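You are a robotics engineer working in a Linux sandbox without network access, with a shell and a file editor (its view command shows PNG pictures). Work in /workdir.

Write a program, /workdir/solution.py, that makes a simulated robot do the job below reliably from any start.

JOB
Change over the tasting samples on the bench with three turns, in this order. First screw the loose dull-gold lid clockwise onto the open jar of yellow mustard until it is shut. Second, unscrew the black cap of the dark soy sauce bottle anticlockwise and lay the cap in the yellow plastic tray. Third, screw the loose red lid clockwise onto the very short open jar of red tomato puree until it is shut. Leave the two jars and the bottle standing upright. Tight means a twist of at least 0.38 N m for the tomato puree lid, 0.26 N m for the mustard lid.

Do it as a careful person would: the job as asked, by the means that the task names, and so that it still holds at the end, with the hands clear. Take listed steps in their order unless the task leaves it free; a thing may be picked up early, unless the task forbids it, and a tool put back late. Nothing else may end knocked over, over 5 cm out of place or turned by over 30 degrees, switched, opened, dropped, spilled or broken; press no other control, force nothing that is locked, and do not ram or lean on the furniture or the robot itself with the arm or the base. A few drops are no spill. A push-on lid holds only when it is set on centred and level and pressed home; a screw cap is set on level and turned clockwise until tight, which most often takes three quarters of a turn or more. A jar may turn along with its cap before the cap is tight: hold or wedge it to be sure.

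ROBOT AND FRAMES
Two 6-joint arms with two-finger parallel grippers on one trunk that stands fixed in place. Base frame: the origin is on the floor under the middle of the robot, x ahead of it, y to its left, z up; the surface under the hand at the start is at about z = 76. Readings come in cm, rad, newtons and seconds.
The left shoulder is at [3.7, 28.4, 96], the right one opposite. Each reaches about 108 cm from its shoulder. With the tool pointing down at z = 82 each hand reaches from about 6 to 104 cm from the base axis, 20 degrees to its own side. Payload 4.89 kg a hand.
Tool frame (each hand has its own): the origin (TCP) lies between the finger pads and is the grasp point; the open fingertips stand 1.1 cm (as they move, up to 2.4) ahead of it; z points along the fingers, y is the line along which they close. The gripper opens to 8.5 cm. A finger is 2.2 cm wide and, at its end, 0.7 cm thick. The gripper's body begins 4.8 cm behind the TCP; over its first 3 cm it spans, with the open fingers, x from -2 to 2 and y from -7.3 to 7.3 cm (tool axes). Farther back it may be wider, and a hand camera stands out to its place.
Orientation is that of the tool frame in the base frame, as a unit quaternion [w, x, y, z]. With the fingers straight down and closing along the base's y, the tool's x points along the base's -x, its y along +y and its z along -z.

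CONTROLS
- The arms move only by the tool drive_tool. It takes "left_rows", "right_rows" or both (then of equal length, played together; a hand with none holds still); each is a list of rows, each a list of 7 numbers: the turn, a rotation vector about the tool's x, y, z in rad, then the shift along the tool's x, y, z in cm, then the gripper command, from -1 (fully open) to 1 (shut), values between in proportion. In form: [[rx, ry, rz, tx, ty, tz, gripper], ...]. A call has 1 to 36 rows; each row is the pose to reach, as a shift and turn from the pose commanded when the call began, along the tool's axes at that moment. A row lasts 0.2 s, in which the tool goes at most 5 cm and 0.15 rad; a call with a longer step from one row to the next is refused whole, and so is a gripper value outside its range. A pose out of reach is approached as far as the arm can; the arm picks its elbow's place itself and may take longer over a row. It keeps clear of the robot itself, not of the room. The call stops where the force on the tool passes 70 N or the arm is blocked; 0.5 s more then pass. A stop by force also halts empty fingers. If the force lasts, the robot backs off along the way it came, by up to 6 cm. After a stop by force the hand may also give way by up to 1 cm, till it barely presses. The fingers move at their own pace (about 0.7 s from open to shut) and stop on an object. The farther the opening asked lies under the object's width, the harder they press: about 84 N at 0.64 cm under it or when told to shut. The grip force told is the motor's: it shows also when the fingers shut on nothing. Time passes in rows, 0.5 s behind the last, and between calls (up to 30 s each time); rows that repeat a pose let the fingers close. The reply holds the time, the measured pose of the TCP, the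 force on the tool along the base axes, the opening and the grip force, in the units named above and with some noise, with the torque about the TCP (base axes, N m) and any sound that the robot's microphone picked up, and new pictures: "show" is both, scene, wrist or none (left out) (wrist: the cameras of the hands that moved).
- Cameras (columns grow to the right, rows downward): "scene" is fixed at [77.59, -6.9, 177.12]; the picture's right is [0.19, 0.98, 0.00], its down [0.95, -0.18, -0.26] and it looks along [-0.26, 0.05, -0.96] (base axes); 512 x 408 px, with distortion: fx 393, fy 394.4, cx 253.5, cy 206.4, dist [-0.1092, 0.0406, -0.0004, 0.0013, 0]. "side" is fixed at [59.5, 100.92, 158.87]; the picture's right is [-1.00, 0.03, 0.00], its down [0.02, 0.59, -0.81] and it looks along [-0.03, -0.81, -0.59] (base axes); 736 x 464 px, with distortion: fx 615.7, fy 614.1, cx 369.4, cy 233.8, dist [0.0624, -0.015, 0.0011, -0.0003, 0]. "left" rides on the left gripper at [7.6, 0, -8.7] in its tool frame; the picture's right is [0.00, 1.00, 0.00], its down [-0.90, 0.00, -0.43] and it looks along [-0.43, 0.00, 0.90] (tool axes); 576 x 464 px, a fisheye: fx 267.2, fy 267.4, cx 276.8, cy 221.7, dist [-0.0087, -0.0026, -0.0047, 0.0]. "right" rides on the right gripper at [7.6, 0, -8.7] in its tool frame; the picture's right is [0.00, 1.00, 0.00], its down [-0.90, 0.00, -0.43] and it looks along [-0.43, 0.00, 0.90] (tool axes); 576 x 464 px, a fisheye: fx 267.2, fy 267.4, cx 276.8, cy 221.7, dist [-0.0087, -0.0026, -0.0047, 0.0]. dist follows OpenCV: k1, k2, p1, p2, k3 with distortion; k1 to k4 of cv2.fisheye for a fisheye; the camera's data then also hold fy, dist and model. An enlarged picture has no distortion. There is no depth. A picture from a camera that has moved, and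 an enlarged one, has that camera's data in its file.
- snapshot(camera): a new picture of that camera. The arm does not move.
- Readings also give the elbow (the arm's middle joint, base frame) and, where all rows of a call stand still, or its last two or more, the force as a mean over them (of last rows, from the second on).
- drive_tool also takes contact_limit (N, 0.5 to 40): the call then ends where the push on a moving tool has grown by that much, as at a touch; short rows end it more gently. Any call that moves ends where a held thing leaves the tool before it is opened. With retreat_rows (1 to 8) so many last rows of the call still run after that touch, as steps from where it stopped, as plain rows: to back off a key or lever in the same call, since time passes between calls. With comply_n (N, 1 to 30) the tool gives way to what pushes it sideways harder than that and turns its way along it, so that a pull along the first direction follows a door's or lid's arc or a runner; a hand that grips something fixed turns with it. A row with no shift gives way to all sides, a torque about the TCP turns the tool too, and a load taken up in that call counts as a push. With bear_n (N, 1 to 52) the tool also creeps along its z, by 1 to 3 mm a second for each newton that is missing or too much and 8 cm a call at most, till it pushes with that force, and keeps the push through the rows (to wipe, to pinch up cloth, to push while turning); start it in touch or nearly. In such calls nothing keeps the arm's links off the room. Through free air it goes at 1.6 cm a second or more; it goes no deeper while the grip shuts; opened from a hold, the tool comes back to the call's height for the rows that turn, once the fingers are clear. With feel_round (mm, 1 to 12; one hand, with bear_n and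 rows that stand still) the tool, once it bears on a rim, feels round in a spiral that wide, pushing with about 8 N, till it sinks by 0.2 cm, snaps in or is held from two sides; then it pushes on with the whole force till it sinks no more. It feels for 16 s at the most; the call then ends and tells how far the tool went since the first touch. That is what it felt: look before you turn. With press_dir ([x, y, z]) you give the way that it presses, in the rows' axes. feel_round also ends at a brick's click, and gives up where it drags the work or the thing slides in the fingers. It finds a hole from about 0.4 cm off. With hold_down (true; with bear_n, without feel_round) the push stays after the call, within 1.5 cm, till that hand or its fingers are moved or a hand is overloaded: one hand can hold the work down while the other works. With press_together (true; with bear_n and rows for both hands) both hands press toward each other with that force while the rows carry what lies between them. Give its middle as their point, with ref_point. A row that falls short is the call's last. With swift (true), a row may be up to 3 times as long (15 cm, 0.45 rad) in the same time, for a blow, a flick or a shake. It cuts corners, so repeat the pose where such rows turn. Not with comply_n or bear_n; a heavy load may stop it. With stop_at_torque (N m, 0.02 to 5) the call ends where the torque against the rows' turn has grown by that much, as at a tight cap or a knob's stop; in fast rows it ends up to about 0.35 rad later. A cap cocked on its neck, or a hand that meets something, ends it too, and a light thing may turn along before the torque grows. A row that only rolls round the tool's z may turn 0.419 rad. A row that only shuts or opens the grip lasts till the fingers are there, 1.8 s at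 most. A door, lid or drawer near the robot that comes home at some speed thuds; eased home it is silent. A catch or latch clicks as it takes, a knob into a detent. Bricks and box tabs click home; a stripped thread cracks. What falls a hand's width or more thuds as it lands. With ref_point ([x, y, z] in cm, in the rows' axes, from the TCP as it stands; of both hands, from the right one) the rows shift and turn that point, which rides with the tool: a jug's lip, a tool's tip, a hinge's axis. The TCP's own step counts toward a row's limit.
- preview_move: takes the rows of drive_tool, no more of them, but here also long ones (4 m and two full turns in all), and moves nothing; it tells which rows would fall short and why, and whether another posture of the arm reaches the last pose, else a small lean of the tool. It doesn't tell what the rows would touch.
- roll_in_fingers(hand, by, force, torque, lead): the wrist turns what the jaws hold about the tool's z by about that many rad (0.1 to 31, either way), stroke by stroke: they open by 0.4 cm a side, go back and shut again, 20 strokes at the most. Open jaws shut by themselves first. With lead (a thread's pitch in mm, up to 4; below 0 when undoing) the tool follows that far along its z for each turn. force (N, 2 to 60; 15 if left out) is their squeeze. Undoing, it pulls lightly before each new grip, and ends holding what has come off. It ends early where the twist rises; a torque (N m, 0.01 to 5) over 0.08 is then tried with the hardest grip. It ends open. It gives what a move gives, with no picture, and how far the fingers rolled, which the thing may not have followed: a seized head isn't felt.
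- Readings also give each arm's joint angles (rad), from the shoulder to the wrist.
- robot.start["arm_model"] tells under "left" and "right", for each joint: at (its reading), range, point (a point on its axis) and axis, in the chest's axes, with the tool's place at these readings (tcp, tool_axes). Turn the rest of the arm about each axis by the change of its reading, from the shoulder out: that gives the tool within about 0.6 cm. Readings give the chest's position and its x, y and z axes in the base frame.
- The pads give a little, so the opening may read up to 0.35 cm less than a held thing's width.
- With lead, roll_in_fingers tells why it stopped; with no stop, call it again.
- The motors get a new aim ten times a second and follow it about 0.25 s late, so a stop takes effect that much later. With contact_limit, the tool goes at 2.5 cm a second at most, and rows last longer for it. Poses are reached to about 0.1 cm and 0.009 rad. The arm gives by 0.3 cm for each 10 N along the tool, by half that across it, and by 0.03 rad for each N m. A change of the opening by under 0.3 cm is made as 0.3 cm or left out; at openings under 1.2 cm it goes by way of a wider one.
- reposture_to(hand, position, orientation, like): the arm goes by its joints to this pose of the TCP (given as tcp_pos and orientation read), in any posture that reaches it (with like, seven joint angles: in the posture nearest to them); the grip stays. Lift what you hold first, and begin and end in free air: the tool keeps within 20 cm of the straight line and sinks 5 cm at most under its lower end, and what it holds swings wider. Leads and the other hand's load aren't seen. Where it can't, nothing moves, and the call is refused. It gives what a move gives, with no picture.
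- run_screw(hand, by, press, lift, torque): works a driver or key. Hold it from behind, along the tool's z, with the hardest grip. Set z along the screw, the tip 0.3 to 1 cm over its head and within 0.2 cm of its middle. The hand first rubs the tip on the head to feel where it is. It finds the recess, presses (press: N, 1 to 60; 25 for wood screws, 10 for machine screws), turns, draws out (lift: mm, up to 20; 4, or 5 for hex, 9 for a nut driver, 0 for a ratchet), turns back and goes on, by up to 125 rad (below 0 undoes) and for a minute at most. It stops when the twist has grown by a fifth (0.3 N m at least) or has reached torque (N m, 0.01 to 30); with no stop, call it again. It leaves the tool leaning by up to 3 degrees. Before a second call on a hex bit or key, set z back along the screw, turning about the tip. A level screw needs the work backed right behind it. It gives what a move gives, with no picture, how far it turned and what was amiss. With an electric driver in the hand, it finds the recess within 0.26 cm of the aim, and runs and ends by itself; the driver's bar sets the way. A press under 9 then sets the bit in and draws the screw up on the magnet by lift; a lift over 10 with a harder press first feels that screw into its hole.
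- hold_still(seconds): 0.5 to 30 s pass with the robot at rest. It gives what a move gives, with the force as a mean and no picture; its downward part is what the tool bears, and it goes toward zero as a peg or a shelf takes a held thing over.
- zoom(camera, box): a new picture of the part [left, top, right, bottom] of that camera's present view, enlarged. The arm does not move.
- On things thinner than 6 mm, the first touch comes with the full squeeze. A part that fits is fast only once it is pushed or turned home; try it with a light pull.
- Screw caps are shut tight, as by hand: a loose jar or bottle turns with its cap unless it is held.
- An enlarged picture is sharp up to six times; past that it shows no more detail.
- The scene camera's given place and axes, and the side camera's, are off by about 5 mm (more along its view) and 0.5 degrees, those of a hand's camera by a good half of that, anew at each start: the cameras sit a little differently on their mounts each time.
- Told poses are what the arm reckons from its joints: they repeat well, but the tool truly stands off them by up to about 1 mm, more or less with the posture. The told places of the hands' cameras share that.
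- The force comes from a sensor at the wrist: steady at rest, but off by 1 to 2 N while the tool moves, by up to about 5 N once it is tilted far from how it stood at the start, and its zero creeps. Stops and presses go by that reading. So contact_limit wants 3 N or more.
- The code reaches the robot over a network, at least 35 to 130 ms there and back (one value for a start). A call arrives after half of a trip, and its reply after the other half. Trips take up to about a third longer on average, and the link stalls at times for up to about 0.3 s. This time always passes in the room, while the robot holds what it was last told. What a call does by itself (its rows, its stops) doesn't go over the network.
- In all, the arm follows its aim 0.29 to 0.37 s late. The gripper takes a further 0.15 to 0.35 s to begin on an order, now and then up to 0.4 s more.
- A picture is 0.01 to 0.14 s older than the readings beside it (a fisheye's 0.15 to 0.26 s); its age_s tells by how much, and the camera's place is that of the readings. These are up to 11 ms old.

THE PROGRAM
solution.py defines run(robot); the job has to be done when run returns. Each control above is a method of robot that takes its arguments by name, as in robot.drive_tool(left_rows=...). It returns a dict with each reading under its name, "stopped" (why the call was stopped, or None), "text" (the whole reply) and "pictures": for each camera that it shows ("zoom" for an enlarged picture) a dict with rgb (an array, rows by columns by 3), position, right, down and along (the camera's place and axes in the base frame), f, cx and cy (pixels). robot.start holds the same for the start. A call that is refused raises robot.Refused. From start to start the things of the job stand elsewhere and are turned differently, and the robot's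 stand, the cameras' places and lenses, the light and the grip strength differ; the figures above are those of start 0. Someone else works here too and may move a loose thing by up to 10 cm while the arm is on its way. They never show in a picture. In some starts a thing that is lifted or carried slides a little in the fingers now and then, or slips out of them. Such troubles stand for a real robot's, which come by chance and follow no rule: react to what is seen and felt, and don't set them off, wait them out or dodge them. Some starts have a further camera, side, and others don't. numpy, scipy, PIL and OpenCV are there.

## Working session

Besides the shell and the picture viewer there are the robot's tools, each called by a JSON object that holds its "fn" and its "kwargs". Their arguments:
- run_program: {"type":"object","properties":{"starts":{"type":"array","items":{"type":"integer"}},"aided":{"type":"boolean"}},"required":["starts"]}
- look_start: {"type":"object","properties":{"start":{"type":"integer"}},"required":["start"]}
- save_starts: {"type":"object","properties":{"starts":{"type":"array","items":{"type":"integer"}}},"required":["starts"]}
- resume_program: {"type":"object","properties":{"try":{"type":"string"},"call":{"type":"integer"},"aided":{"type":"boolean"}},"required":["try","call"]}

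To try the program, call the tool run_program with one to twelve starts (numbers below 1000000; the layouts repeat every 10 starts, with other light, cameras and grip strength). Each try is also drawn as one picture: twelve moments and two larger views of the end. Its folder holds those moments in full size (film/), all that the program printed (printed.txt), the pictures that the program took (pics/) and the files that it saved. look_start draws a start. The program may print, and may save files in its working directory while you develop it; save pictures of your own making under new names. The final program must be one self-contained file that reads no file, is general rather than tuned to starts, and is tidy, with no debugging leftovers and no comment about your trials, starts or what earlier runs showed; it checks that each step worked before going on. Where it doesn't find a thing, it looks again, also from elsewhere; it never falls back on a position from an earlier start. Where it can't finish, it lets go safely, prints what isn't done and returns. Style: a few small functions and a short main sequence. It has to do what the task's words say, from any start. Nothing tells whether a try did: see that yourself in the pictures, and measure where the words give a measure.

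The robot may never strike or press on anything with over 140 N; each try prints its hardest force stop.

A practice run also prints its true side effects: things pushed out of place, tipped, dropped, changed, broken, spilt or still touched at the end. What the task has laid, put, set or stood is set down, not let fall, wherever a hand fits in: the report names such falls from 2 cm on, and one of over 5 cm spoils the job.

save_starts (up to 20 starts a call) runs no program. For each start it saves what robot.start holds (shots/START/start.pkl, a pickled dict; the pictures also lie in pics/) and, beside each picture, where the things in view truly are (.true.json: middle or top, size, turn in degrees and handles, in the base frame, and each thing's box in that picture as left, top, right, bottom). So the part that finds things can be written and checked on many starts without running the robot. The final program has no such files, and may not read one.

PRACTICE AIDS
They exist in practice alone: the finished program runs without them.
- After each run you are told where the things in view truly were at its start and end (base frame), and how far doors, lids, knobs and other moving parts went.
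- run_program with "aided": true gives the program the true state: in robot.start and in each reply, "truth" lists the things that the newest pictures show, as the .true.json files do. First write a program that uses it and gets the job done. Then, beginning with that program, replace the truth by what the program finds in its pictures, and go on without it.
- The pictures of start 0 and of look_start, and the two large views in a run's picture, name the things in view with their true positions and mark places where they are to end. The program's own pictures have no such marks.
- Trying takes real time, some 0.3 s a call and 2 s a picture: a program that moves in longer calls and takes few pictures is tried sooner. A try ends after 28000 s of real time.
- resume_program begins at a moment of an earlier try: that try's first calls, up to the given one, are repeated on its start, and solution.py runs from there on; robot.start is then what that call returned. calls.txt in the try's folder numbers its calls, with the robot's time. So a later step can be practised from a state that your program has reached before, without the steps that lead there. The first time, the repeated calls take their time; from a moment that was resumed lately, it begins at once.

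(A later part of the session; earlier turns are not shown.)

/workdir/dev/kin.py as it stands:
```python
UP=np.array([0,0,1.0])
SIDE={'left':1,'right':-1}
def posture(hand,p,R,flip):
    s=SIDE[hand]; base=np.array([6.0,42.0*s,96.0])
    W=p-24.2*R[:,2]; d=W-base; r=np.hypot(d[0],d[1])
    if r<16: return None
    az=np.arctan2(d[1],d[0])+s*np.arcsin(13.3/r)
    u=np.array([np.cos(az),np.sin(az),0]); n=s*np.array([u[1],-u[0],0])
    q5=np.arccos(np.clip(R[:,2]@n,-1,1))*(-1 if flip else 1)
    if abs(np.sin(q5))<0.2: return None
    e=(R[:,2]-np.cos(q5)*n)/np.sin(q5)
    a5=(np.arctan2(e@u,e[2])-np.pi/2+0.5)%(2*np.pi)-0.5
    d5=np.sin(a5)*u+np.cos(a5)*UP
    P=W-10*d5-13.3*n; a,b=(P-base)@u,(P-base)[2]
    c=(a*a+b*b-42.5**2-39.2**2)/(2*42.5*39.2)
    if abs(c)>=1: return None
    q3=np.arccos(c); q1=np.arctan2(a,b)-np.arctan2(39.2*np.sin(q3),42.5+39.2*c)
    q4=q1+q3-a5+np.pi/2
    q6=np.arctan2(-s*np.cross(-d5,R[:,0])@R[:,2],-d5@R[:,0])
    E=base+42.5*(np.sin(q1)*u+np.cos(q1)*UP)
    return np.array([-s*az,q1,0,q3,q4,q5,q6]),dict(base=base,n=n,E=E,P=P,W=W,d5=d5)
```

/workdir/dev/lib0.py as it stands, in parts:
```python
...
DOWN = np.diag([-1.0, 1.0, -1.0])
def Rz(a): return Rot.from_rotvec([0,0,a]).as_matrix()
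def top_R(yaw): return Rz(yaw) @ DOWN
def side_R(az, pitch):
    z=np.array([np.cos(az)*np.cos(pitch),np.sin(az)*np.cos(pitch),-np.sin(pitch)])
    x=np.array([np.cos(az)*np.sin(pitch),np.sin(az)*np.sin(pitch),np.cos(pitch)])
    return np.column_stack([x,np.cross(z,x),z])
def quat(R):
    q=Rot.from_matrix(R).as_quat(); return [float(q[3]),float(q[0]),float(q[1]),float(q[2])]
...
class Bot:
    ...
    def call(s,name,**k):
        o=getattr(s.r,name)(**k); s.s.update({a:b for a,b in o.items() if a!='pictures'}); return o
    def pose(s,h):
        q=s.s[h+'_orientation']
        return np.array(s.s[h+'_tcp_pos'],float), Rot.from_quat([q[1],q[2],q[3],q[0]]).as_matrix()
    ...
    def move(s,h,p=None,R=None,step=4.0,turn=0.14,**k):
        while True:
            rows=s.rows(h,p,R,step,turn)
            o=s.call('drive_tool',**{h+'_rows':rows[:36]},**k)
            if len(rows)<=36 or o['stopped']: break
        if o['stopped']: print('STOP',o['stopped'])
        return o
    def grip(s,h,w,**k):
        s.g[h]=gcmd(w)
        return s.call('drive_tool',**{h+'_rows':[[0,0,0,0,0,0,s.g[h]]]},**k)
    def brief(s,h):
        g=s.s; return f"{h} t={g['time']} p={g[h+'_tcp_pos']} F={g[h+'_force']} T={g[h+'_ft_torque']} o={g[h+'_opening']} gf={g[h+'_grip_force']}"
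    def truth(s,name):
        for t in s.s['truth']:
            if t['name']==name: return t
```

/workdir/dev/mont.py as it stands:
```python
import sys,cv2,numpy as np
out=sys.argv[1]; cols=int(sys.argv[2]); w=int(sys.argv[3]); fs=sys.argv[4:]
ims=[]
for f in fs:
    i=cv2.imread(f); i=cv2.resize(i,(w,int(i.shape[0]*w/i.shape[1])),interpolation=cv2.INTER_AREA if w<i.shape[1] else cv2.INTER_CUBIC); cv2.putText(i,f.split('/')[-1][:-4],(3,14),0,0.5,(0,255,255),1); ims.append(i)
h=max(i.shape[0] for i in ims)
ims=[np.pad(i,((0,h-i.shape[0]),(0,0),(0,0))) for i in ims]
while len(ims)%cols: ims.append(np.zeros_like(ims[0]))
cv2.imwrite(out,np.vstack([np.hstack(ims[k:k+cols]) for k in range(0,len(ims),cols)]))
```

```bash
cd /workdir; cat > dev/e3.py <<'EOF'
def tr(b,*names):
    b.call('snapshot',camera='side')
    print('    ',[(t['centre'],t['yaw'],t['tilt']) if t else None for t in map(b.truth,names)])
def extra(o):
    return [l for l in o['text'].split('\n') if not l.startswith(('left_','right_','time','chest'))]
def run(robot):
    b=Bot(robot); h='left'; k='right'
    J=np.array([64.5,-13.2,78.3]); az=0.5
    R=side_R(az,0.35); p=J-R[:,2]; back=p-6*np.array([np.cos(az),np.sin(az),0])
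    b.move(k,[45,-50,118],None)
    b.move(h,[55,-29,106],top_R(0)); b.grip(h,7.0)
    b.move(h,[55,-29,82],top_R(0)); b.move(h,[55,-29,78.2],top_R(0)); b.grip(h,0)
    b.move(h,[55,-29,100],top_R(0)); b.move(h,[66,10,100],top_R(0))
    hi=back+[0,0,28]
    q,_=posture(k,hi,R,True)
    o=b.call('reposture_to',hand=k,position=list(map(float,hi)),orientation=quat(R),like=list(map(float,q)))
    print(q,b.s['right_joint angles'],extra(o),b.brief(k))
    b.move(k,back+[0,0,2],R); b.move(k,back,R,step=0.4,contact_limit=6); print(b.brief(k))
    b.move(k,p,R,step=0.5,contact_limit=6); print(b.brief(k))
    b.call('snapshot',camera='right')
    b.grip(k,0); print(b.brief(k)); tr(b,'tomato puree jar','tomato puree lid')
    yaw=az+np.pi
    b.move(h,[64.5,-13.2,100],top_R(0))
    b.move(h,[64.5,-13.2,100],top_R(-1.4))
    b.move(h,[64.5,-13.2,100],top_R(yaw)); print(b.s['left_joint angles'])
    o=b.call('preview_move',left_rows=[[0,0,0,0,0,d,1] for d in (8,10,12,14,15,16,17,18,19,20)]); print(o['text'][:900])
    o=b.move(h,[64.5,-13.2,86],top_R(yaw)); print(b.brief(h),extra(o))
    b.call('zoom',camera='side',box=[230,90,470,290])
    b.call('snapshot',camera='left'); b.call('snapshot',camera='right');b.call('snapshot',camera='scene')
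    for sg in (1,-1):
        o=b.call('preview_move',left_rows=[[0,0,0,0,0,3,1]]+[[0,0,sg*a,0,0,3,1] for a in np.arange(0.2,3.2,0.2).tolist()]); print(o['text'][:900])
EOF
cat dev/lib0.py dev/kin.py dev/e3.py > solution.py
```

```text
(no output)
```

{"fn": "run_program", "kwargs": {"starts": [0], "aided": true}}

```text
start 0: the program ran to its end; ended at 42 s after 26 calls; force stops 0; side effects: paste s is still touched; picture: runs/004_start0/film.png
truly, at the start (base frame, cm): mustard jar middle [66.8, -0.7, 80.1], turned -38.0 degrees; soy sauce bottle middle [49.0, -5.1, 84.4], turned 89.0 degrees; tester tray top [81.4, 20.0, 76.4], turned -123.0 degrees; tomato puree jar middle [64.5, -13.2, 78.7], turned -15.0 degrees; soy sauce cap middle [49.0, -5.1, 91.8], turned 89.0 degrees; tomato puree lid middle [55.0, -29.0, 76.6], turned -90.0 degrees; mustard lid middle [55.0, 25.0, 76.6], turned -90.0 degrees; tasting dish middle [77.0, -20.0, 77.5], turned -90.0 degrees; tasting dish middle [77.0, -30.0, 77.5], turned -90.0 degrees
truly, at the end (base frame, cm): mustard jar middle [66.8, -0.7, 80.1], turned -38.0 degrees; soy sauce bottle middle [49.0, -5.1, 84.4], turned 89.0 degrees; tester tray top [81.4, 20.0, 76.4], turned -123.0 degrees; tomato puree jar middle [64.5, -13.2, 78.7], turned -15.0 degrees; tasting dish middle [77.0, -20.0, 77.5], turned -90.0 degrees; tomato puree lid middle [57.4, -29.9, 76.6], turned -32.0 degrees; soy sauce cap middle [49.0, -5.1, 91.8], turned 89.0 degrees; stock card middle [77.0, -1.0, 76.0], turned -87.0 degrees; tasting dish middle [77.0, -30.0, 77.5], turned -90.0 degrees; ink pad middle [90.0, -8.0, 76.8], turned -90.0 degrees; teaspoon middle [88.0, -27.0, 76.7], turned -78.0 degrees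; sponge middle [77.0, -42.0, 77.6]; rubber stamp middle [90.0, 5.5, 79.9], turned -90.0 degrees; paper cup middle [89.0, -40.0, 81.6], turned -90.0 degrees; tray for opened packs middle [81.4, 20.0, 77.7], turned -123.0 degrees; check scale tare button middle [102.9, -15.5, 77.9], slid to -0.0 (shut 0.0, open 0.2)
truly, parts that move: clear key slides from 0 (shut) to 3 (open) mm: -0 at the start, -0 to -0 on the way, -0 at the end; power switch slides from 0 (shut) to 10 (open) mm: 10 at the start, 10 to 10 on the way, 10 at the end; print key slides from 0 (shut) to 3 (open) mm: -0 at the start, -0 to -0 on the way, -0 at the end; check scale tare button slides from 0 (shut) to 2 (open) mm: -0 at the start, -0 to -0 on the way, -0 at the end
STOP stopped in row 6 (left hand): the held thing left the tool; the commanded pose is now the measured one
[ 0.03892982  0.00653528  0.          1.93761263 -0.01368103 -1.13962711
 -0.16872601] [0.037, 0.005, 0.0, 1.939, -0.012, -1.14, -0.171] [] right t=21.7 p=[58.39, -16.51, 106.62] F=[1.5, 1.7, 4.5] T=[-0.44, 0.42, -0.09] o=8.53 gf=0.1
right t=25.9 p=[58.48, -16.48, 78.62] F=[1.4, 1.3, 5.1] T=[-0.47, 0.49, -0.05] o=8.53 gf=0.1
right t=29.1 p=[63.57, -13.65, 78.68] F=[1.5, 2.0, 4.1] T=[-0.43, 0.38, -0.15] o=8.53 gf=0.0
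right t=31.6 p=[63.57, -13.64, 78.7] F=[1.9, 2.0, 3.9] T=[-0.4, 0.36, -0.11] o=5.21 gf=81.4
     [([64.5, -13.2, 78.7], -15.0, 0), ([57.4, -29.9, 76.6], -32.0, 0)]
[0.588, 0.789, 0.0, 0.827, 1.616, 1.571, -2.051]
every row is in reach
left t=40.8 p=[64.51, -13.15, 85.97] F=[0.9, -0.1, -0.2] T=[0.02, 0.13, 0.0] o=0.0 gf=61.4 ["left joints allow a turn about the tool's z of: [0.873, -5.061]"]
left hand would fall short: row 7, 8, 9, 10, 11, 12, 13, 14, 15, 16 (row 7: joint 6 at its end (1 is at the shoulder); short by 0.1 cm and 0.192 rad; another posture of the arm reaches the last pose)
every row is in reach
```

```bash
cd /workdir; cut -c1-100 runs/004_start0/calls.txt | head -12; ls runs/004_start0/pics | grep png | tr '\n' ' '; python3 dev/mont.py dev/a.png 2 600 $(ls runs/004_start0/pics/*.png | grep -v 000_ | grep -v side | tail -4)
```

```text
1 2.3 s drive_tool
2 5.8 s drive_tool
3 7.1 s drive_tool
4 9.3 s drive_tool
5 10.3 s drive_tool
6 12.5 s drive_tool
7 14.7 s drive_tool
8 17.7 s drive_tool
9 21.7 s reposture_to
10 23.9 s drive_tool
11 25.9 s drive_tool
12 29.1 s drive_tool
000_left.png 000_right.png 000_scene.png 000_side.png 018_right.png 020_side.png 027_zoom.png 028_left.png 029_right.png 030_scene.png 
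```

View /workdir/dev/a.png

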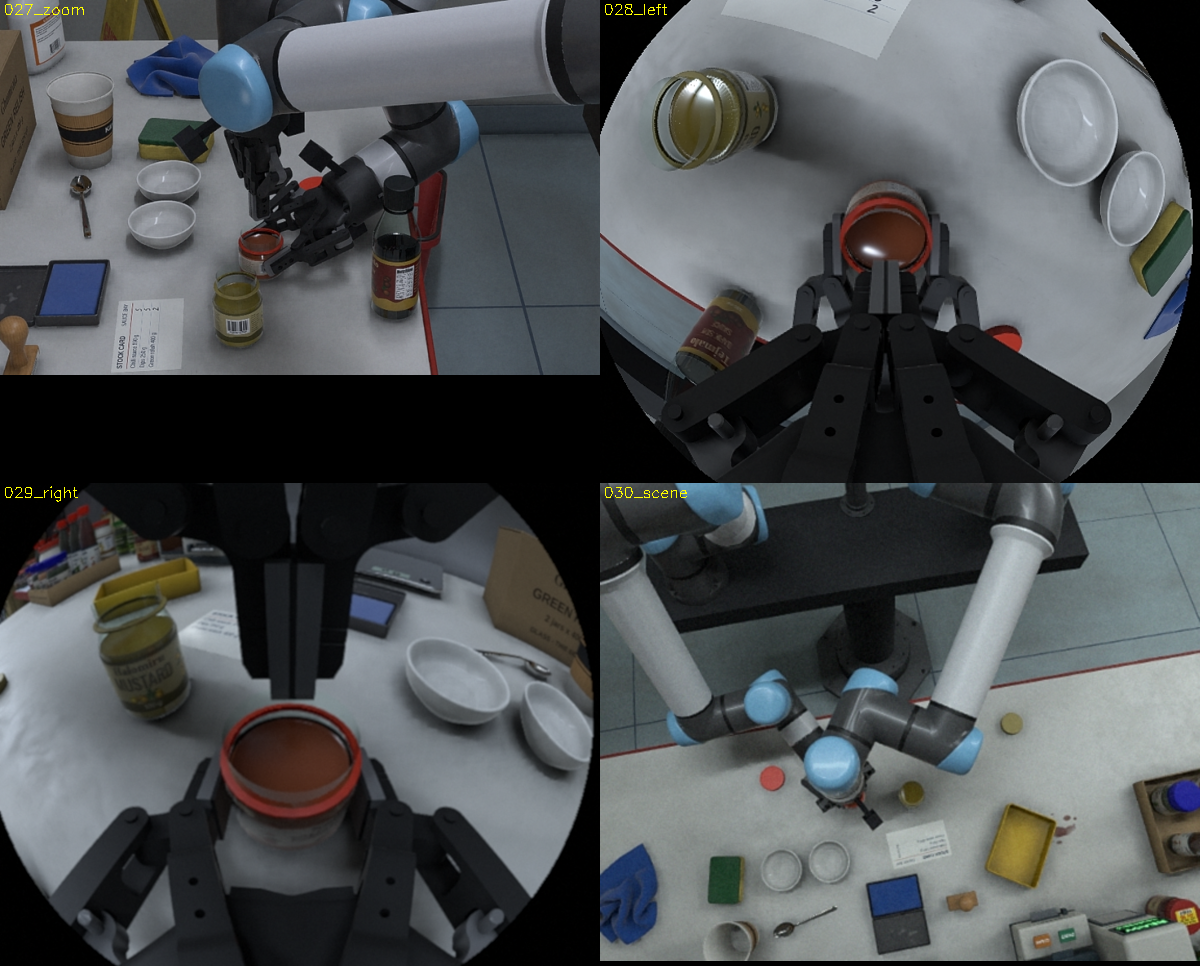

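```bash
cd /workdir; cat > dev/e4.py <<'EOF'
def tr(b,*names):
    b.call('snapshot',camera='side')
    print('    ',[(t['centre'],t['yaw'],t['tilt']) if t else None for t in map(b.truth,names)])
def extra(o):
    return [l for l in o['text'].split('\n') if not l.startswith(('left_','right_','time','chest','left joints','right joints'))]
def run(robot):
    b=Bot(robot); h='left'; k='right'
    J=np.array([64.5,-13.2,78.3]); az=0.5
    R=side_R(az,0.35); p=J-R[:,2]; back=p-6*np.array([np.cos(az),np.sin(az),0])
    b.move(k,[45,-50,118],None)
    L=np.array([55,-29,0])
    b.move(h,[55,-29,106],top_R(0)); 
    for i in range(4):
        b.grip(h,7.0)
        b.move(h,L+[0,0,82],top_R(0)); b.move(h,L+[0,0,78.2],top_R(0)); b.grip(h,0); print(b.brief(h))
        b.move(h,L+[0,0,82],top_R(0),step=1); tr(b,'tomato puree lid')
        b.move(h,L+[0,0,86],top_R(0),step=2); tr(b,'tomato puree lid')
        b.move(h,L+[0,0,100],top_R(0),step=2); b.move(h,[66,10,100],top_R(0),step=3); print(b.brief(h))
        if b.s['left_opening']>4: break
        b.call('snapshot',camera='side'); L[:2]=b.truth('tomato puree lid')['centre'][:2]
        b.move(h,L+[0,0,100],top_R(0))
    hi=back+[0,0,28]
    q,_=posture(k,hi,R,True)
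    o=b.call('reposture_to',hand=k,position=list(map(float,hi)),orientation=quat(R),like=list(map(float,q)))
    b.move(k,back,R); b.move(k,p,R,step=1)
    b.grip(k,0); print(b.brief(k))
    yaw=az+np.pi+0.8
    b.move(h,[64.5,-13.2,100],top_R(-1.4))
    b.move(h,[64.5,-13.2,100],top_R(yaw))
    o=b.move(h,[64.5,-13.2,84.5],top_R(yaw)); print(b.brief(h),extra(o)); tr(b,'tomato puree jar','tomato puree lid')
    b.call('snapshot',camera='left'); b.call('snapshot',camera='right')
    o=b.call('drive_tool',left_rows=[[0,0,0,0,0,0,1]]*10,bear_n=10,feel_round=4); print(b.brief(h),extra(o)); tr(b,'tomato puree jar','tomato puree lid')
    b.call('snapshot',camera='right')
    for i in range(4):
        rows=[[0,0,0.1*(i+1),0,0,0,1] for i in range(4)]
        o=b.call('drive_tool',left_rows=rows,bear_n=8,stop_at_torque=0.5)
        print(i,o['stopped'],b.brief(h),extra(o),b.s['right_ft_torque']); tr(b,'tomato puree jar','tomato puree lid')
    b.call('snapshot',camera='right')
EOF
cat dev/lib0.py dev/kin.py dev/e4.py > solution.py
```

```text
(no output)
```

{"fn": "run_program", "kwargs": {"starts": [0], "aided": true}}

```text
start 0: the program ran to its end; ended at 52 s after 34 calls; force stops 0; side effects: paste s is still touched; paste s/cap is still touched; picture: runs/005_start0/film.png
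truly, at the start (base frame, cm): mustard jar middle [66.8, -0.7, 80.1], turned -38.0 degrees; soy sauce bottle middle [49.0, -5.1, 84.4], turned 89.0 degrees; tester tray top [81.4, 20.0, 76.4], turned -123.0 degrees; tomato puree jar middle [64.5, -13.2, 78.7], turned -15.0 degrees; soy sauce cap middle [49.0, -5.1, 91.8], turned 89.0 degrees; tomato puree lid middle [55.0, -29.0, 76.6], turned -90.0 degrees; mustard lid middle [55.0, 25.0, 76.6], turned -90.0 degrees; tasting dish middle [77.0, -20.0, 77.5], turned -90.0 degrees; tasting dish middle [77.0, -30.0, 77.5], turned -90.0 degrees
truly, at the end (base frame, cm): mustard jar middle [66.8, -0.7, 80.1], turned -38.0 degrees; soy sauce bottle middle [49.0, -5.1, 84.4], turned 89.0 degrees; tester tray top [81.4, 20.0, 76.4], turned -123.0 degrees; tomato puree jar middle [64.5, -13.2, 78.7], turned -16.0 degrees; tomato puree lid middle [64.6, -13.2, 81.4], turned 83.0 degrees; tasting dish middle [77.0, -20.0, 77.5], turned -90.0 degrees; stock card middle [77.0, -1.0, 76.0], turned -87.0 degrees; soy sauce cap middle [49.0, -5.1, 91.8], turned 89.0 degrees; tasting dish middle [77.0, -30.0, 77.5], turned -90.0 degrees; ink pad middle [90.0, -8.0, 76.8], turned -90.0 degrees; teaspoon middle [88.0, -27.0, 76.7], turned -78.0 degrees; sponge middle [77.0, -42.0, 77.6]; rubber stamp middle [90.0, 5.5, 79.9], turned -90.0 degrees; paper cup middle [89.0, -40.0, 81.6], turned -90.0 degrees; tray for opened packs middle [81.4, 20.0, 77.7], turned -123.0 degrees; check scale tare button middle [102.9, -15.5, 77.9], slid to -0.0 (shut 0.0, open 0.2)
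truly, parts that move: clear key slides from 0 (shut) to 3 (open) mm: -0 at the start, -0 to -0 on the way, -0 at the end; power switch slides from 0 (shut) to 10 (open) mm: 10 at the start, 10 to 10 on the way, 10 at the end; print key slides from 0 (shut) to 3 (open) mm: -0 at the start, -0 to -0 on the way, -0 at the end; check scale tare button slides from 0 (shut) to 2 (open) mm: -0 at the start, -0 to -0 on the way, -0 at the end
left t=12.9 p=[54.94, -28.98, 78.24] F=[0.3, -0.1, 0.0] T=[0.01, 0.04, 0.0] o=5.4 gf=80.9
     [([55.1, -29.0, 80.3], -90.0, 0)]
     [([55.0, -29.0, 84.4], -90.0, 0)]
left t=21.8 p=[66.02, 10.0, 100.32] F=[0.4, -0.1, 0.3] T=[0.02, 0.04, 0.01] o=5.4 gf=80.8
right t=32.3 p=[63.75, -13.67, 78.66] F=[1.4, 1.9, 4.4] T=[-0.44, 0.43, -0.13] o=5.21 gf=82.1
left t=38.5 p=[64.55, -13.27, 84.48] F=[-0.1, 0.1, -0.4] T=[-0.01, -0.01, 0.01] o=5.27 gf=74.5 []
     [([64.5, -13.2, 78.7], -16.0, 0), ([64.5, -13.4, 83.1], 175.0, 0)]
left t=44.2 p=[64.6, -13.1, 82.91] F=[-0.1, -0.1, 1.0] T=[0.01, 0.02, 0.01] o=5.27 gf=74.5 ['the left tool went since the first touch: [0.07, 0.17, -0.53]', 'stopped in row 10 (left hand): it sank and bears again, or is held from two sides; the commanded pose is now the measured one']
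     [([64.5, -13.2, 78.7], -16.0, 1), ([64.6, -13.2, 81.5], 175.0, 1)]
0 None left t=46.1 p=[64.65, -13.15, 82.88] F=[-1.9, 2.1, 8.1] T=[-0.05, 0.03, 0.06] o=5.27 gf=74.9 [] [-0.33, 0.39, -0.08]
     [([64.6, -13.2, 78.7], -16.0, 1), ([64.6, -13.2, 81.4], 152.0, 1)]
1 None left t=47.8 p=[64.7, -13.16, 82.83] F=[-1.4, 2.0, 7.7] T=[-0.08, -0.01, 0.06] o=5.27 gf=74.8 [] [-0.38, 0.43, -0.18]
     [([64.6, -13.2, 78.7], -16.0, 1), ([64.6, -13.2, 81.4], 129.0, 1)]
2 None left t=49.5 p=[64.69, -13.17, 82.8] F=[0.8, 1.2, 7.4] T=[-0.12, -0.08, 0.07] o=5.27 gf=74.6 [] [-0.37, 0.42, -0.12]
     [([64.6, -13.2, 78.7], -16.0, 1), ([64.6, -13.2, 81.4], 107.0, 1)]
3 None left t=51.2 p=[64.68, -13.16, 82.78] F=[2.0, -1.8, 5.8] T=[-0.09, 0.06, 0.04] o=5.27 gf=74.5 [] [-0.51, 0.33, -0.09]
     [([64.5, -13.2, 78.7], -16.0, 1), ([64.6, -13.2, 81.4], 83.0, 1)]
```

```bash
cd /workdir; cat > dev/e5.py <<'EOF'
def tr(b,*names):
    b.call('snapshot',camera='side')
    print('    ',[(t['centre'],t['yaw'],t['tilt']) if t else None for t in map(b.truth,names)])
def extra(o):
    return [l for l in o['text'].split('\n') if not l.startswith(('left_','right_','time','chest','left joints','right joints'))]
def run(robot):
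    b=Bot(robot); h='left'; k='right'; az=0.5; tot=1.6
    for s in range(6):
        p,_=b.pose(h)
        b.grip(h,6.4)
        b.move(h,p,top_R(az+np.pi+0.8),turn=0.35)
        b.grip(h,0); print(b.brief(h)); tr(b,'tomato puree jar','tomato puree lid')
        for i in range(8):
            rows=[[0,0,0.05*(i+1),0,0,0,1] for i in range(4)]
            o=b.call('drive_tool',left_rows=rows,bear_n=6,stop_at_torque=0.5); tot+=0.2
            print(round(tot,1),o['stopped'],b.s['left_tcp_pos'],b.s['left_force'],b.s['left_ft_torque'][2],extra(o),b.s['right_ft_torque'][2])
            if b.s['left_ft_torque'][2]>0.5 or o['stopped']:
                tr(b,'tomato puree jar','tomato puree lid'); b.call('snapshot',camera='right')
                o=b.call('hold_still',seconds=1); print(b.brief(h))
                b.grip(h,7); b.grip(k,8.5);  tr(b,'tomato puree jar','tomato puree lid')
                return
EOF
cat dev/lib0.py dev/kin.py dev/e5.py > solution.py
```

```text
(no output)
```

{"fn": "resume_program", "kwargs": {"try": "005_start0", "call": 34, "aided": true}}

```text
start 0: the program ran to its end; ended at 93 s after 29 calls; force stops 0; side effects: none; picture: runs/006_start0/film.png
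truly, at the start (base frame, cm): mustard jar middle [66.8, -0.7, 80.1], turned -38.0 degrees; soy sauce bottle middle [49.0, -5.1, 84.4], turned 89.0 degrees; tester tray top [81.4, 20.0, 76.4], turned -123.0 degrees; tomato puree jar middle [64.5, -13.2, 78.7], turned -15.0 degrees; soy sauce cap middle [49.0, -5.1, 91.8], turned 89.0 degrees; tomato puree lid middle [55.0, -29.0, 76.6], turned -90.0 degrees; mustard lid middle [55.0, 25.0, 76.6], turned -90.0 degrees; tasting dish middle [77.0, -20.0, 77.5], turned -90.0 degrees; tasting dish middle [77.0, -30.0, 77.5], turned -90.0 degrees
truly, at the end (base frame, cm): mustard jar middle [66.8, -0.7, 80.1], turned -38.0 degrees; soy sauce bottle middle [49.0, -5.1, 84.4], turned 89.0 degrees; tester tray top [81.4, 20.0, 76.4], turned -123.0 degrees; tomato puree jar middle [64.5, -13.2, 78.7], turned -16.0 degrees; tomato puree lid middle [64.5, -13.2, 81.2], turned -87.0 degrees; tasting dish middle [77.0, -20.0, 77.5], turned -90.0 degrees; stock card middle [77.0, -1.0, 76.0], turned -87.0 degrees; soy sauce cap middle [49.0, -5.1, 91.8], turned 89.0 degrees; tasting dish middle [77.0, -30.0, 77.5], turned -90.0 degrees; ink pad middle [90.0, -8.0, 76.8], turned -90.0 degrees; teaspoon middle [88.0, -27.0, 76.7], turned -78.0 degrees; sponge middle [77.0, -42.0, 77.6]; rubber stamp middle [90.0, 5.5, 79.9], turned -90.0 degrees; paper cup middle [89.0, -40.0, 81.6], turned -90.0 degrees; tray for opened packs middle [81.4, 20.0, 77.7], turned -123.0 degrees; check scale tare button middle [102.9, -15.5, 77.9], slid to -0.0 (shut 0.0, open 0.2)
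truly, parts that move: clear key slides from 0 (shut) to 3 (open) mm: -0 at the start, -0 to -0 on the way, -0 at the end; power switch slides from 0 (shut) to 10 (open) mm: 10 at the start, 10 to 10 on the way, 10 at the end; print key slides from 0 (shut) to 3 (open) mm: -0 at the start, -0 to -0 on the way, -0 at the end; check scale tare button slides from 0 (shut) to 2 (open) mm: -0 at the start, -0 to -0 on the way, -0 at the end
left t=57.1 p=[64.62, -13.09, 82.37] F=[0.1, 0.2, 0.1] T=[0.02, 0.11, 0.01] o=5.35 gf=81.9
     [([64.6, -13.2, 78.7], -16.0, 1), ([64.6, -13.2, 81.4], 83.0, 1)]
1.8 None [64.63, -13.11, 82.35] [-1.2, 1.5, 6.1] 0.05 [] -0.13
2.0 None [64.65, -13.12, 82.34] [-0.8, 1.4, 5.8] 0.05 [] -0.16
2.2 None [64.66, -13.13, 82.32] [-1.0, 1.3, 6.0] 0.07 [] -0.15
2.4 None [64.66, -13.14, 82.31] [-0.7, 1.2, 5.7] 0.07 [] -0.16
2.6 None [64.67, -13.16, 82.3] [-0.4, 1.3, 5.5] 0.06 [] -0.16
2.8 None [64.65, -13.14, 82.28] [1.4, -2.1, 4.5] 0.07 [] -0.2
3.0 None [64.67, -13.17, 82.27] [-0.6, -1.5, 7.2] 0.07 [] -0.15
3.2 None [64.65, -13.18, 82.25] [1.9, -2.6, 3.8] 0.05 [] -0.08
left t=75.5 p=[64.6, -13.03, 82.24] F=[-1.8, 3.1, 8.8] T=[0.07, 0.26, -0.01] o=5.31 gf=80.1
     [([64.6, -13.2, 78.7], -16.0, 0), ([64.6, -13.2, 81.3], -8.0, 0)]
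3.4 None [64.63, -13.04, 82.24] [1.2, 1.8, 5.0] 0.02 [] -0.08
3.6 None [64.68, -13.03, 82.22] [1.1, 1.1, 4.2] 0.06 [] -0.17
3.8 None [64.68, -13.05, 82.2] [2.6, 0.8, 5.8] 0.06 [] -0.12
4.0 None [64.7, -13.08, 82.19] [2.5, 0.3, 5.3] 0.06 [] -0.16
4.2 None [64.7, -13.13, 82.2] [2.8, -0.3, 6.0] 0.07 [] -0.16
4.4 None [64.71, -13.15, 82.19] [1.9, -2.0, 7.3] 0.37 [] -0.41
4.6 None [64.73, -13.17, 82.18] [2.2, -2.0, 6.3] 0.63 [] -0.63
     [([64.5, -13.2, 78.7], -17.0, 1), ([64.5, -13.2, 81.2], -87.0, 1)]
left t=88.8 p=[64.73, -13.17, 82.18] F=[2.2, -2.0, 5.9] T=[-0.15, -0.04, 0.63] o=5.31 gf=80.0
     [([64.5, -13.2, 78.7], -16.0, 0), ([64.5, -13.2, 81.2], -87.0, 0)]
```

```bash
cd /workdir; cat > dev/e6.py <<'EOF'
def tr(b,*names):
    b.call('snapshot',camera='side')
    print('    ',[(t['centre'],t['yaw'],t['tilt']) if t else None for t in map(b.truth,names)])
def extra(o):
    return [l for l in o['text'].split('\n') if not l.startswith(('left_','right_','time','chest','left joints','right joints'))]
def run(robot):
    b=Bot(robot); h='left'; k='right'; az=0.5; tot=1.6
    print(b.brief(h))
    p,_=b.pose(h); p[2]=82.8
    b.grip(h,6.4); print(b.brief(h))
    b.move(h,p,top_R(az+np.pi+0.4),turn=0.35); print(b.brief(h))
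    b.move(h,p,top_R(az+np.pi+0.4),turn=0.35); print(b.brief(h))
    b.grip(h,0); print(b.brief(h))
    for i in range(10):
        o=b.call('drive_tool',left_rows=[[0,0,-0.03,0,0,0,1]]); print(b.s['left_ft_torque'][2],end=' ')
    print(b.brief(h)); tr(b,'tomato puree jar','tomato puree lid')
    for i in range(26):
        o=b.call('drive_tool',left_rows=[[0,0,0.03,0,0,0,1],[0,0,0.06,0,0,0,1]]); print(b.s['left_ft_torque'][2],extra(o) or '',end=' ')
    print(b.brief(h)); tr(b,'tomato puree jar','tomato puree lid')
EOF
cat dev/lib0.py dev/kin.py dev/e6.py > solution.py; tail -8 runs/006_start0/calls.txt
```

```text
56 85.2 s drive_tool
57 86.8 s drive_tool
58 87.0 s snapshot
59 87.1 s snapshot
60 88.8 s hold_still
61 91.0 s drive_tool
62 92.6 s drive_tool
63 92.7 s snapshot
```

{"fn": "resume_program", "kwargs": {"try": "006_start0", "call": 60, "aided": true}}

```text
start 0: the program crashed; ended at 91 s after 2 calls; force stops 0; side effects: paste s is still touched; picture: runs/007_start0/film.png
truly, at the start (base frame, cm): mustard jar middle [66.8, -0.7, 80.1], turned -38.0 degrees; soy sauce bottle middle [49.0, -5.1, 84.4], turned 89.0 degrees; tester tray top [81.4, 20.0, 76.4], turned -123.0 degrees; tomato puree jar middle [64.5, -13.2, 78.7], turned -15.0 degrees; soy sauce cap middle [49.0, -5.1, 91.8], turned 89.0 degrees; tomato puree lid middle [55.0, -29.0, 76.6], turned -90.0 degrees; mustard lid middle [55.0, 25.0, 76.6], turned -90.0 degrees; tasting dish middle [77.0, -20.0, 77.5], turned -90.0 degrees; tasting dish middle [77.0, -30.0, 77.5], turned -90.0 degrees
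truly, at the end (base frame, cm): mustard jar middle [66.8, -0.7, 80.1], turned -38.0 degrees; soy sauce bottle middle [49.0, -5.1, 84.4], turned 89.0 degrees; tester tray top [81.4, 20.0, 76.4], turned -123.0 degrees; tomato puree jar middle [64.5, -13.2, 78.7], turned -16.0 degrees; tomato puree lid middle [64.6, -13.2, 81.2], turned -86.0 degrees; tasting dish middle [77.0, -20.0, 77.5], turned -90.0 degrees; stock card middle [77.0, -1.0, 76.0], turned -87.0 degrees; soy sauce cap middle [49.0, -5.1, 91.8], turned 89.0 degrees; tasting dish middle [77.0, -30.0, 77.5], turned -90.0 degrees; ink pad middle [90.0, -8.0, 76.8], turned -90.0 degrees; teaspoon middle [88.0, -27.0, 76.7], turned -78.0 degrees; sponge middle [77.0, -42.0, 77.6]; rubber stamp middle [90.0, 5.5, 79.9], turned -90.0 degrees; paper cup middle [89.0, -40.0, 81.6], turned -90.0 degrees; tray for opened packs middle [81.4, 20.0, 77.7], turned -123.0 degrees; check scale tare button middle [102.9, -15.5, 77.9], slid to -0.0 (shut 0.0, open 0.2)
truly, parts that move: check scale tare button slides from 0 (shut) to 2 (open) mm: -0 at the start, -0 to -0 on the way, -0 at the end
left t=88.8 p=[64.71, -13.19, 82.2] F=[2.2, -2.0, 5.9] T=[-0.15, -0.04, 0.63] o=5.31 gf=79.8
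left t=91.0 p=[64.74, -13.15, 82.2] F=[0.0, 2.0, -0.4] T=[-0.05, 0.01, -0.01] o=6.36 gf=0.0
Traceback (most recent call last):
  File "solution.py", line 74, in run
    b.move(h,p,top_R(az+np.pi+0.4),turn=0.35); print(b.brief(h))
    ~~~~~~^^^^^^^^^^^^^^^^^^^^^^^^^^^^^^^^^^^
  File "solution.py", line 31, in move
    o=s.call('drive_tool',**{h+'_rows':rows[:36]},**k)
  File "solution.py", line 18, in call
    o=getattr(s.r,name)(**k); s.s.update({a:b for a,b in o.items() if a!='pictures'}); return o
Refused: row 1 steps farther than a row can; nothing moved
```

```bash
cd /workdir; python3 - <<'EOF'
s=open('dev/e6.py').read()
s=s.replace("""    b.move(h,p,top_R(az+np.pi+0.4),turn=0.35); print(b.brief(h))
    b.move(h,p,top_R(az+np.pi+0.4),turn=0.35); print(b.brief(h))
""","""    b.move(h,p,None); print(b.brief(h))
    b.call('drive_tool',left_rows=[[0,0,-0.3*i,0,0,0,b.g[h]] for i in (1,2,3)]); print(b.brief(h))
""")
open('dev/e6.py','w').write(s)
EOF
cat dev/lib0.py dev/kin.py dev/e6.py > solution.py
```

```text
(no output)
```

{"fn": "resume_program", "kwargs": {"try": "006_start0", "call": 60, "aided": true}}

```text
start 0: the program ran to its end; ended at 136 s after 42 calls; force stops 0; side effects: paste s is still touched; paste s/cap is still touched; picture: runs/008_start0/film.png
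truly, at the start (base frame, cm): mustard jar middle [66.8, -0.7, 80.1], turned -38.0 degrees; soy sauce bottle middle [49.0, -5.1, 84.4], turned 89.0 degrees; tester tray top [81.4, 20.0, 76.4], turned -123.0 degrees; tomato puree jar middle [64.5, -13.2, 78.7], turned -15.0 degrees; soy sauce cap middle [49.0, -5.1, 91.8], turned 89.0 degrees; tomato puree lid middle [55.0, -29.0, 76.6], turned -90.0 degrees; mustard lid middle [55.0, 25.0, 76.6], turned -90.0 degrees; tasting dish middle [77.0, -20.0, 77.5], turned -90.0 degrees; tasting dish middle [77.0, -30.0, 77.5], turned -90.0 degrees
truly, at the end (base frame, cm): mustard jar middle [66.8, -0.7, 80.1], turned -38.0 degrees; soy sauce bottle middle [49.0, -5.1, 84.4], turned 89.0 degrees; tester tray top [81.4, 20.0, 76.4], turned -123.0 degrees; tomato puree jar middle [64.4, -13.2, 78.7], turned -76.0 degrees; tomato puree lid middle [64.4, -13.2, 81.2], turned -155.0 degrees; tasting dish middle [77.0, -20.0, 77.5], turned -90.0 degrees; stock card middle [77.0, -1.0, 76.0], turned -87.0 degrees; soy sauce cap middle [49.0, -5.1, 91.8], turned 89.0 degrees; tasting dish middle [77.0, -30.0, 77.5], turned -90.0 degrees; ink pad middle [90.0, -8.0, 76.8], turned -90.0 degrees; teaspoon middle [88.0, -27.0, 76.7], turned -78.0 degrees; sponge middle [77.0, -42.0, 77.6]; rubber stamp middle [90.0, 5.5, 79.9], turned -90.0 degrees; paper cup middle [89.0, -40.0, 81.6], turned -90.0 degrees; tray for opened packs middle [81.4, 20.0, 77.7], turned -123.0 degrees; check scale tare button middle [102.9, -15.5, 77.9], slid to -0.0 (shut 0.0, open 0.2)
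truly, parts that move: check scale tare button slides from 0 (shut) to 2 (open) mm: -0 at the start, -0 to -0 on the way, -0 at the end
left t=88.8 p=[64.71, -13.19, 82.2] F=[2.2, -2.0, 5.9] T=[-0.15, -0.04, 0.63] o=5.31 gf=79.8
left t=91.0 p=[64.74, -13.15, 82.2] F=[0.0, 2.0, -0.4] T=[-0.05, 0.01, -0.01] o=6.36 gf=0.0
left t=92.0 p=[64.6, -13.11, 82.5] F=[0.5, 0.3, 0.2] T=[-0.03, 0.07, 0.0] o=6.36 gf=0.1
left t=93.3 p=[64.62, -13.14, 82.49] F=[0.2, 0.7, -0.3] T=[-0.09, 0.04, 0.02] o=6.36 gf=0.1
left t=95.5 p=[64.63, -13.16, 82.5] F=[0.6, 0.3, -0.4] T=[-0.08, 0.06, 0.01] o=5.31 gf=81.7
-0.41 -0.59 -0.53 -0.47 -0.41 -0.37 -0.32 -0.27 -0.2 -0.14 left t=105.4 p=[64.62, -13.14, 82.51] F=[0.1, 0.6, 2.7] T=[-0.07, 0.06, -0.14] o=5.31 gf=80.9
     [([64.5, -13.2, 78.7], -15.0, 1), ([64.6, -13.2, 81.2], -69.0, 1)]
0.2  0.28  0.38  0.48  0.56  0.67  0.7  0.73  1.27  2.13  2.2  2.46  1.9  1.56  1.1  0.79  0.69  1.3  2.07  2.38  2.24  1.85  1.47  1.06  0.47  0.85  left t=136.1 p=[64.54, -13.23, 82.52] F=[0.4, -5.6, 0.0] T=[-0.27, 0.07, 0.85] o=5.31 gf=79.5
     [([64.4, -13.2, 78.7], -76.0, 1), ([64.4, -13.2, 81.2], -155.0, 1)]
```

```bash
cd /workdir; cat > dev/t2.py <<'EOF'
exec(open('dev/lib0.py').read()); exec(open('dev/kin.py').read())
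import json,glob
np.set_printoptions(precision=2,suppress=True)
HAND=np.array([[0,4.6,0,1.4],[0,-4.6,0,1.4],[0,5.3,-4.5,2.2],[0,-5.3,-4.5,2.2],[0,0,-9.5,3.9],[-4.2,0,-11,2],[8.1,0,-11.4,2.1]]+[[0,0,-z,4.1] for z in (13,17,21,26)])
def spheres(hand,p,R,flip):
    r=posture(hand,p,R,flip)
    if r is None: return None
    q,k=r
    if q[3]<0.25 or q[3]>2.75 or not -1.05<q[4]<4.6: return None
    n,E,P,W,d5,B=k['n'],k['E'],k['P'],k['W'],k['d5'],k['base']
    out=[np.c_[p+HAND[:,:3]@R.T,HAND[:,3]]]
    for a,b,rad,m in ((W,W-12*d5,4.2,4),(W-10*d5,P-2*n,4.2,5),(P,E,4.5,10),(E,E+14*n,6,3),(E+14*n,B+14*n,6,8),(B,B-12*UP,7,2)):
        out.append(np.c_[np.linspace(a,b,m),np.full(m,rad)])
    return np.vstack(out)
def gap_things(S,obs):
    g=99
    for x,y,r,top in obs:
        dr=np.hypot(S[:,0]-x,S[:,1]-y)-r; dz=S[:,2]-top
        d=np.where((dr>0)&(dz>0),np.hypot(dr,dz),np.maximum(dr,dz))-S[:,3]
        g=min(g,d.min())
    return g
def gap_arms(A,B): return (np.linalg.norm(A[:,None,:3]-B[None,:,:3],axis=2)-A[:,None,3]-B[None,:,3])
def layout(s):
    th={}
    for f in glob.glob(f'shots/{s}/pics/*.true.json'):
        for t in json.load(open(f))['things']: th[t['name']]=t
    L={k:np.array(th[n].get('centre',th[n].get('top'))[:2]) for k,n in dict(mj='mustard jar',ml='mustard lid',sb='soy sauce bottle',pj='tomato puree jar',pl='tomato puree lid',tr='tester tray').items()}
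    return L,np.radians(th['tester tray']['yaw'])
def obstacles(L,ty,skip):
    o=[]
    for k,r,top in (('mj',2.8,85),('pj',2.8,82),('sb',2.8,88),('sb',1.9,93.2),('ml',2.6,77.3),('pl',2.8,77.2)):
        if k not in skip: o.append((*L[k],r,top))
    for a in (-3.5,0,3.5):
        for c in (-5.5,-2,2,5.5): o.append((*(L['tr']+Rz(ty)[:2,:2]@[a,c]),2.6,79.5))
    return o
def options(L,ty,job):
    k,lid,hc,zt={'m':('mj','ml',4.3,85.8),'s':('sb','tr',5.5,93.3),'p':('pj','pl',2.3,82.8)}[job]
    obs=obstacles(L,ty,(k,lid) if job=='m' else (k,'ml') if job=='s' else (k,'ml','pl'))
    res=[]
    for top,hold in (('left','right'),('right','left')):
        if spheres(top,np.r_[L[lid],79],DOWN,False) is None: continue
        for az in np.radians(np.arange(-90,91,7.5)):
          for flip in (True,False):
            T=spheres(top,np.r_[L[k],zt],top_R(az+np.pi),False)
            if T is None: continue
            R=side_R(az,0.35); p=np.r_[L[k],76+hc]-R[:,2]; u=np.array([np.cos(az),np.sin(az),0])
            Ss=[spheres(hold,p-d*u+z*UP,R,flip) for d,z in ((0,0),(6,0),(6,25))]
            if any(S is None for S in Ss): continue
            g=min(gap_things(S,obs) for S in Ss); g=min(g,gap_things(T,obs))
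            ga=min(gap_arms(Ss[0][11:],T).min(),gap_arms(Ss[0],T[11:]).min())
            gs=gap_arms(Ss[1][:15],Ss[1][-10:]).min()
            gt=(Ss[0][11:-2,2]-Ss[0][11:-2,3]).min()-76
            res.append((min(g,ga,gs,gt),hold[0]+('F' if flip else 'n'),round(np.degrees(az)),round(g,1),round(ga,1),round(gs,1)))
    return res
if __name__=='__main__':
  for s in range(10):
    L,ty=layout(s)
    for job in 'msp':
        r=options(L,ty,job)
        out={}
        for x in r:
            if x[0]>2: out.setdefault(x[1],[]).append(x[2])
        print(s,job,{k:(min(v),max(v),len(v)) for k,v in out.items()}, 'best %.1f'%max([x[0] for x in r] or [-9]))
EOF
python3 dev/t2.py
```

```text
0 m {'ln': (-90, -82, 2), 'lF': (-82, -30, 8)} best 7.0
0 s {'rn': (-45, 90, 7), 'rF': (0, 75, 11)} best 9.5
0 p {'rF': (22, 68, 7), 'rn': (75, 90, 3)} best 6.7
1 m {'rn': (-30, -22, 2), 'rF': (7, 90, 12), 'ln': (-82, 45, 5), 'lF': (-75, 0, 11)} best 5.4
1 s {} best 1.8
1 p {'rn': (-53, 90, 5), 'rF': (-15, 68, 12), 'lF': (-53, -7, 7), 'ln': (30, 38, 2)} best 6.7
2 m {'rn': (-30, -30, 1), 'rF': (7, 38, 5), 'ln': (-68, 68, 4), 'lF': (-60, 22, 12)} best 6.3
2 s {'rn': (-60, -38, 4), 'rF': (-15, 15, 5)} best 5.8
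2 p {'rn': (-60, 90, 6), 'rF': (-15, 60, 11), 'lF': (-82, -7, 11), 'ln': (30, 38, 2)} best 6.7
3 m {'rF': (38, 60, 4)} best 5.7
3 s {'rn': (-45, -22, 4), 'rF': (0, 68, 10)} best 9.5
3 p {'rn': (-60, 90, 6), 'rF': (-15, 60, 11), 'lF': (-22, -7, 3), 'ln': (22, 30, 2)} best 6.7
4 m {'rn': (-22, -22, 1), 'rF': (15, 60, 7)} best 8.1
4 s {'rn': (-53, -38, 3), 'rF': (-7, 82, 10)} best 7.9
4 p {'lF': (-82, -7, 11), 'ln': (22, 30, 2)} best 6.7
5 m {} best 1.7
5 s {'rn': (-45, -30, 3), 'rF': (-7, 45, 8)} best 7.1
5 p {'rn': (-53, 90, 5), 'rF': (-7, 68, 11), 'lF': (-75, -7, 10), 'ln': (30, 30, 1)} best 6.7
6 m {'rn': (-38, 90, 4), 'rF': (0, 82, 12), 'lF': (-82, 0, 12), 'ln': (30, 38, 2)} best 5.9
6 s {'rn': (-53, -53, 1)} best 2.1
6 p {'lF': (-53, -22, 5)} best 6.5
7 m {'rF': (38, 53, 3), 'rn': (90, 90, 1)} best 7.0
7 s {'rn': (-45, -22, 4), 'rF': (0, 68, 10)} best 9.5
7 p {'lF': (-22, -7, 3), 'ln': (30, 38, 2)} best 4.6
8 m {} best -2.4
8 s {'rn': (-60, 90, 8), 'rF': (-15, 68, 12)} best 9.8
8 p {'lF': (-45, -45, 1)} best 3.2
9 m {'rF': (38, 75, 6), 'rn': (90, 90, 1), 'ln': (45, 53, 2)} best 4.5
9 s {'rn': (-38, -30, 2), 'rF': (-7, 30, 6)} best 6.9
9 p {} best -3.7
```

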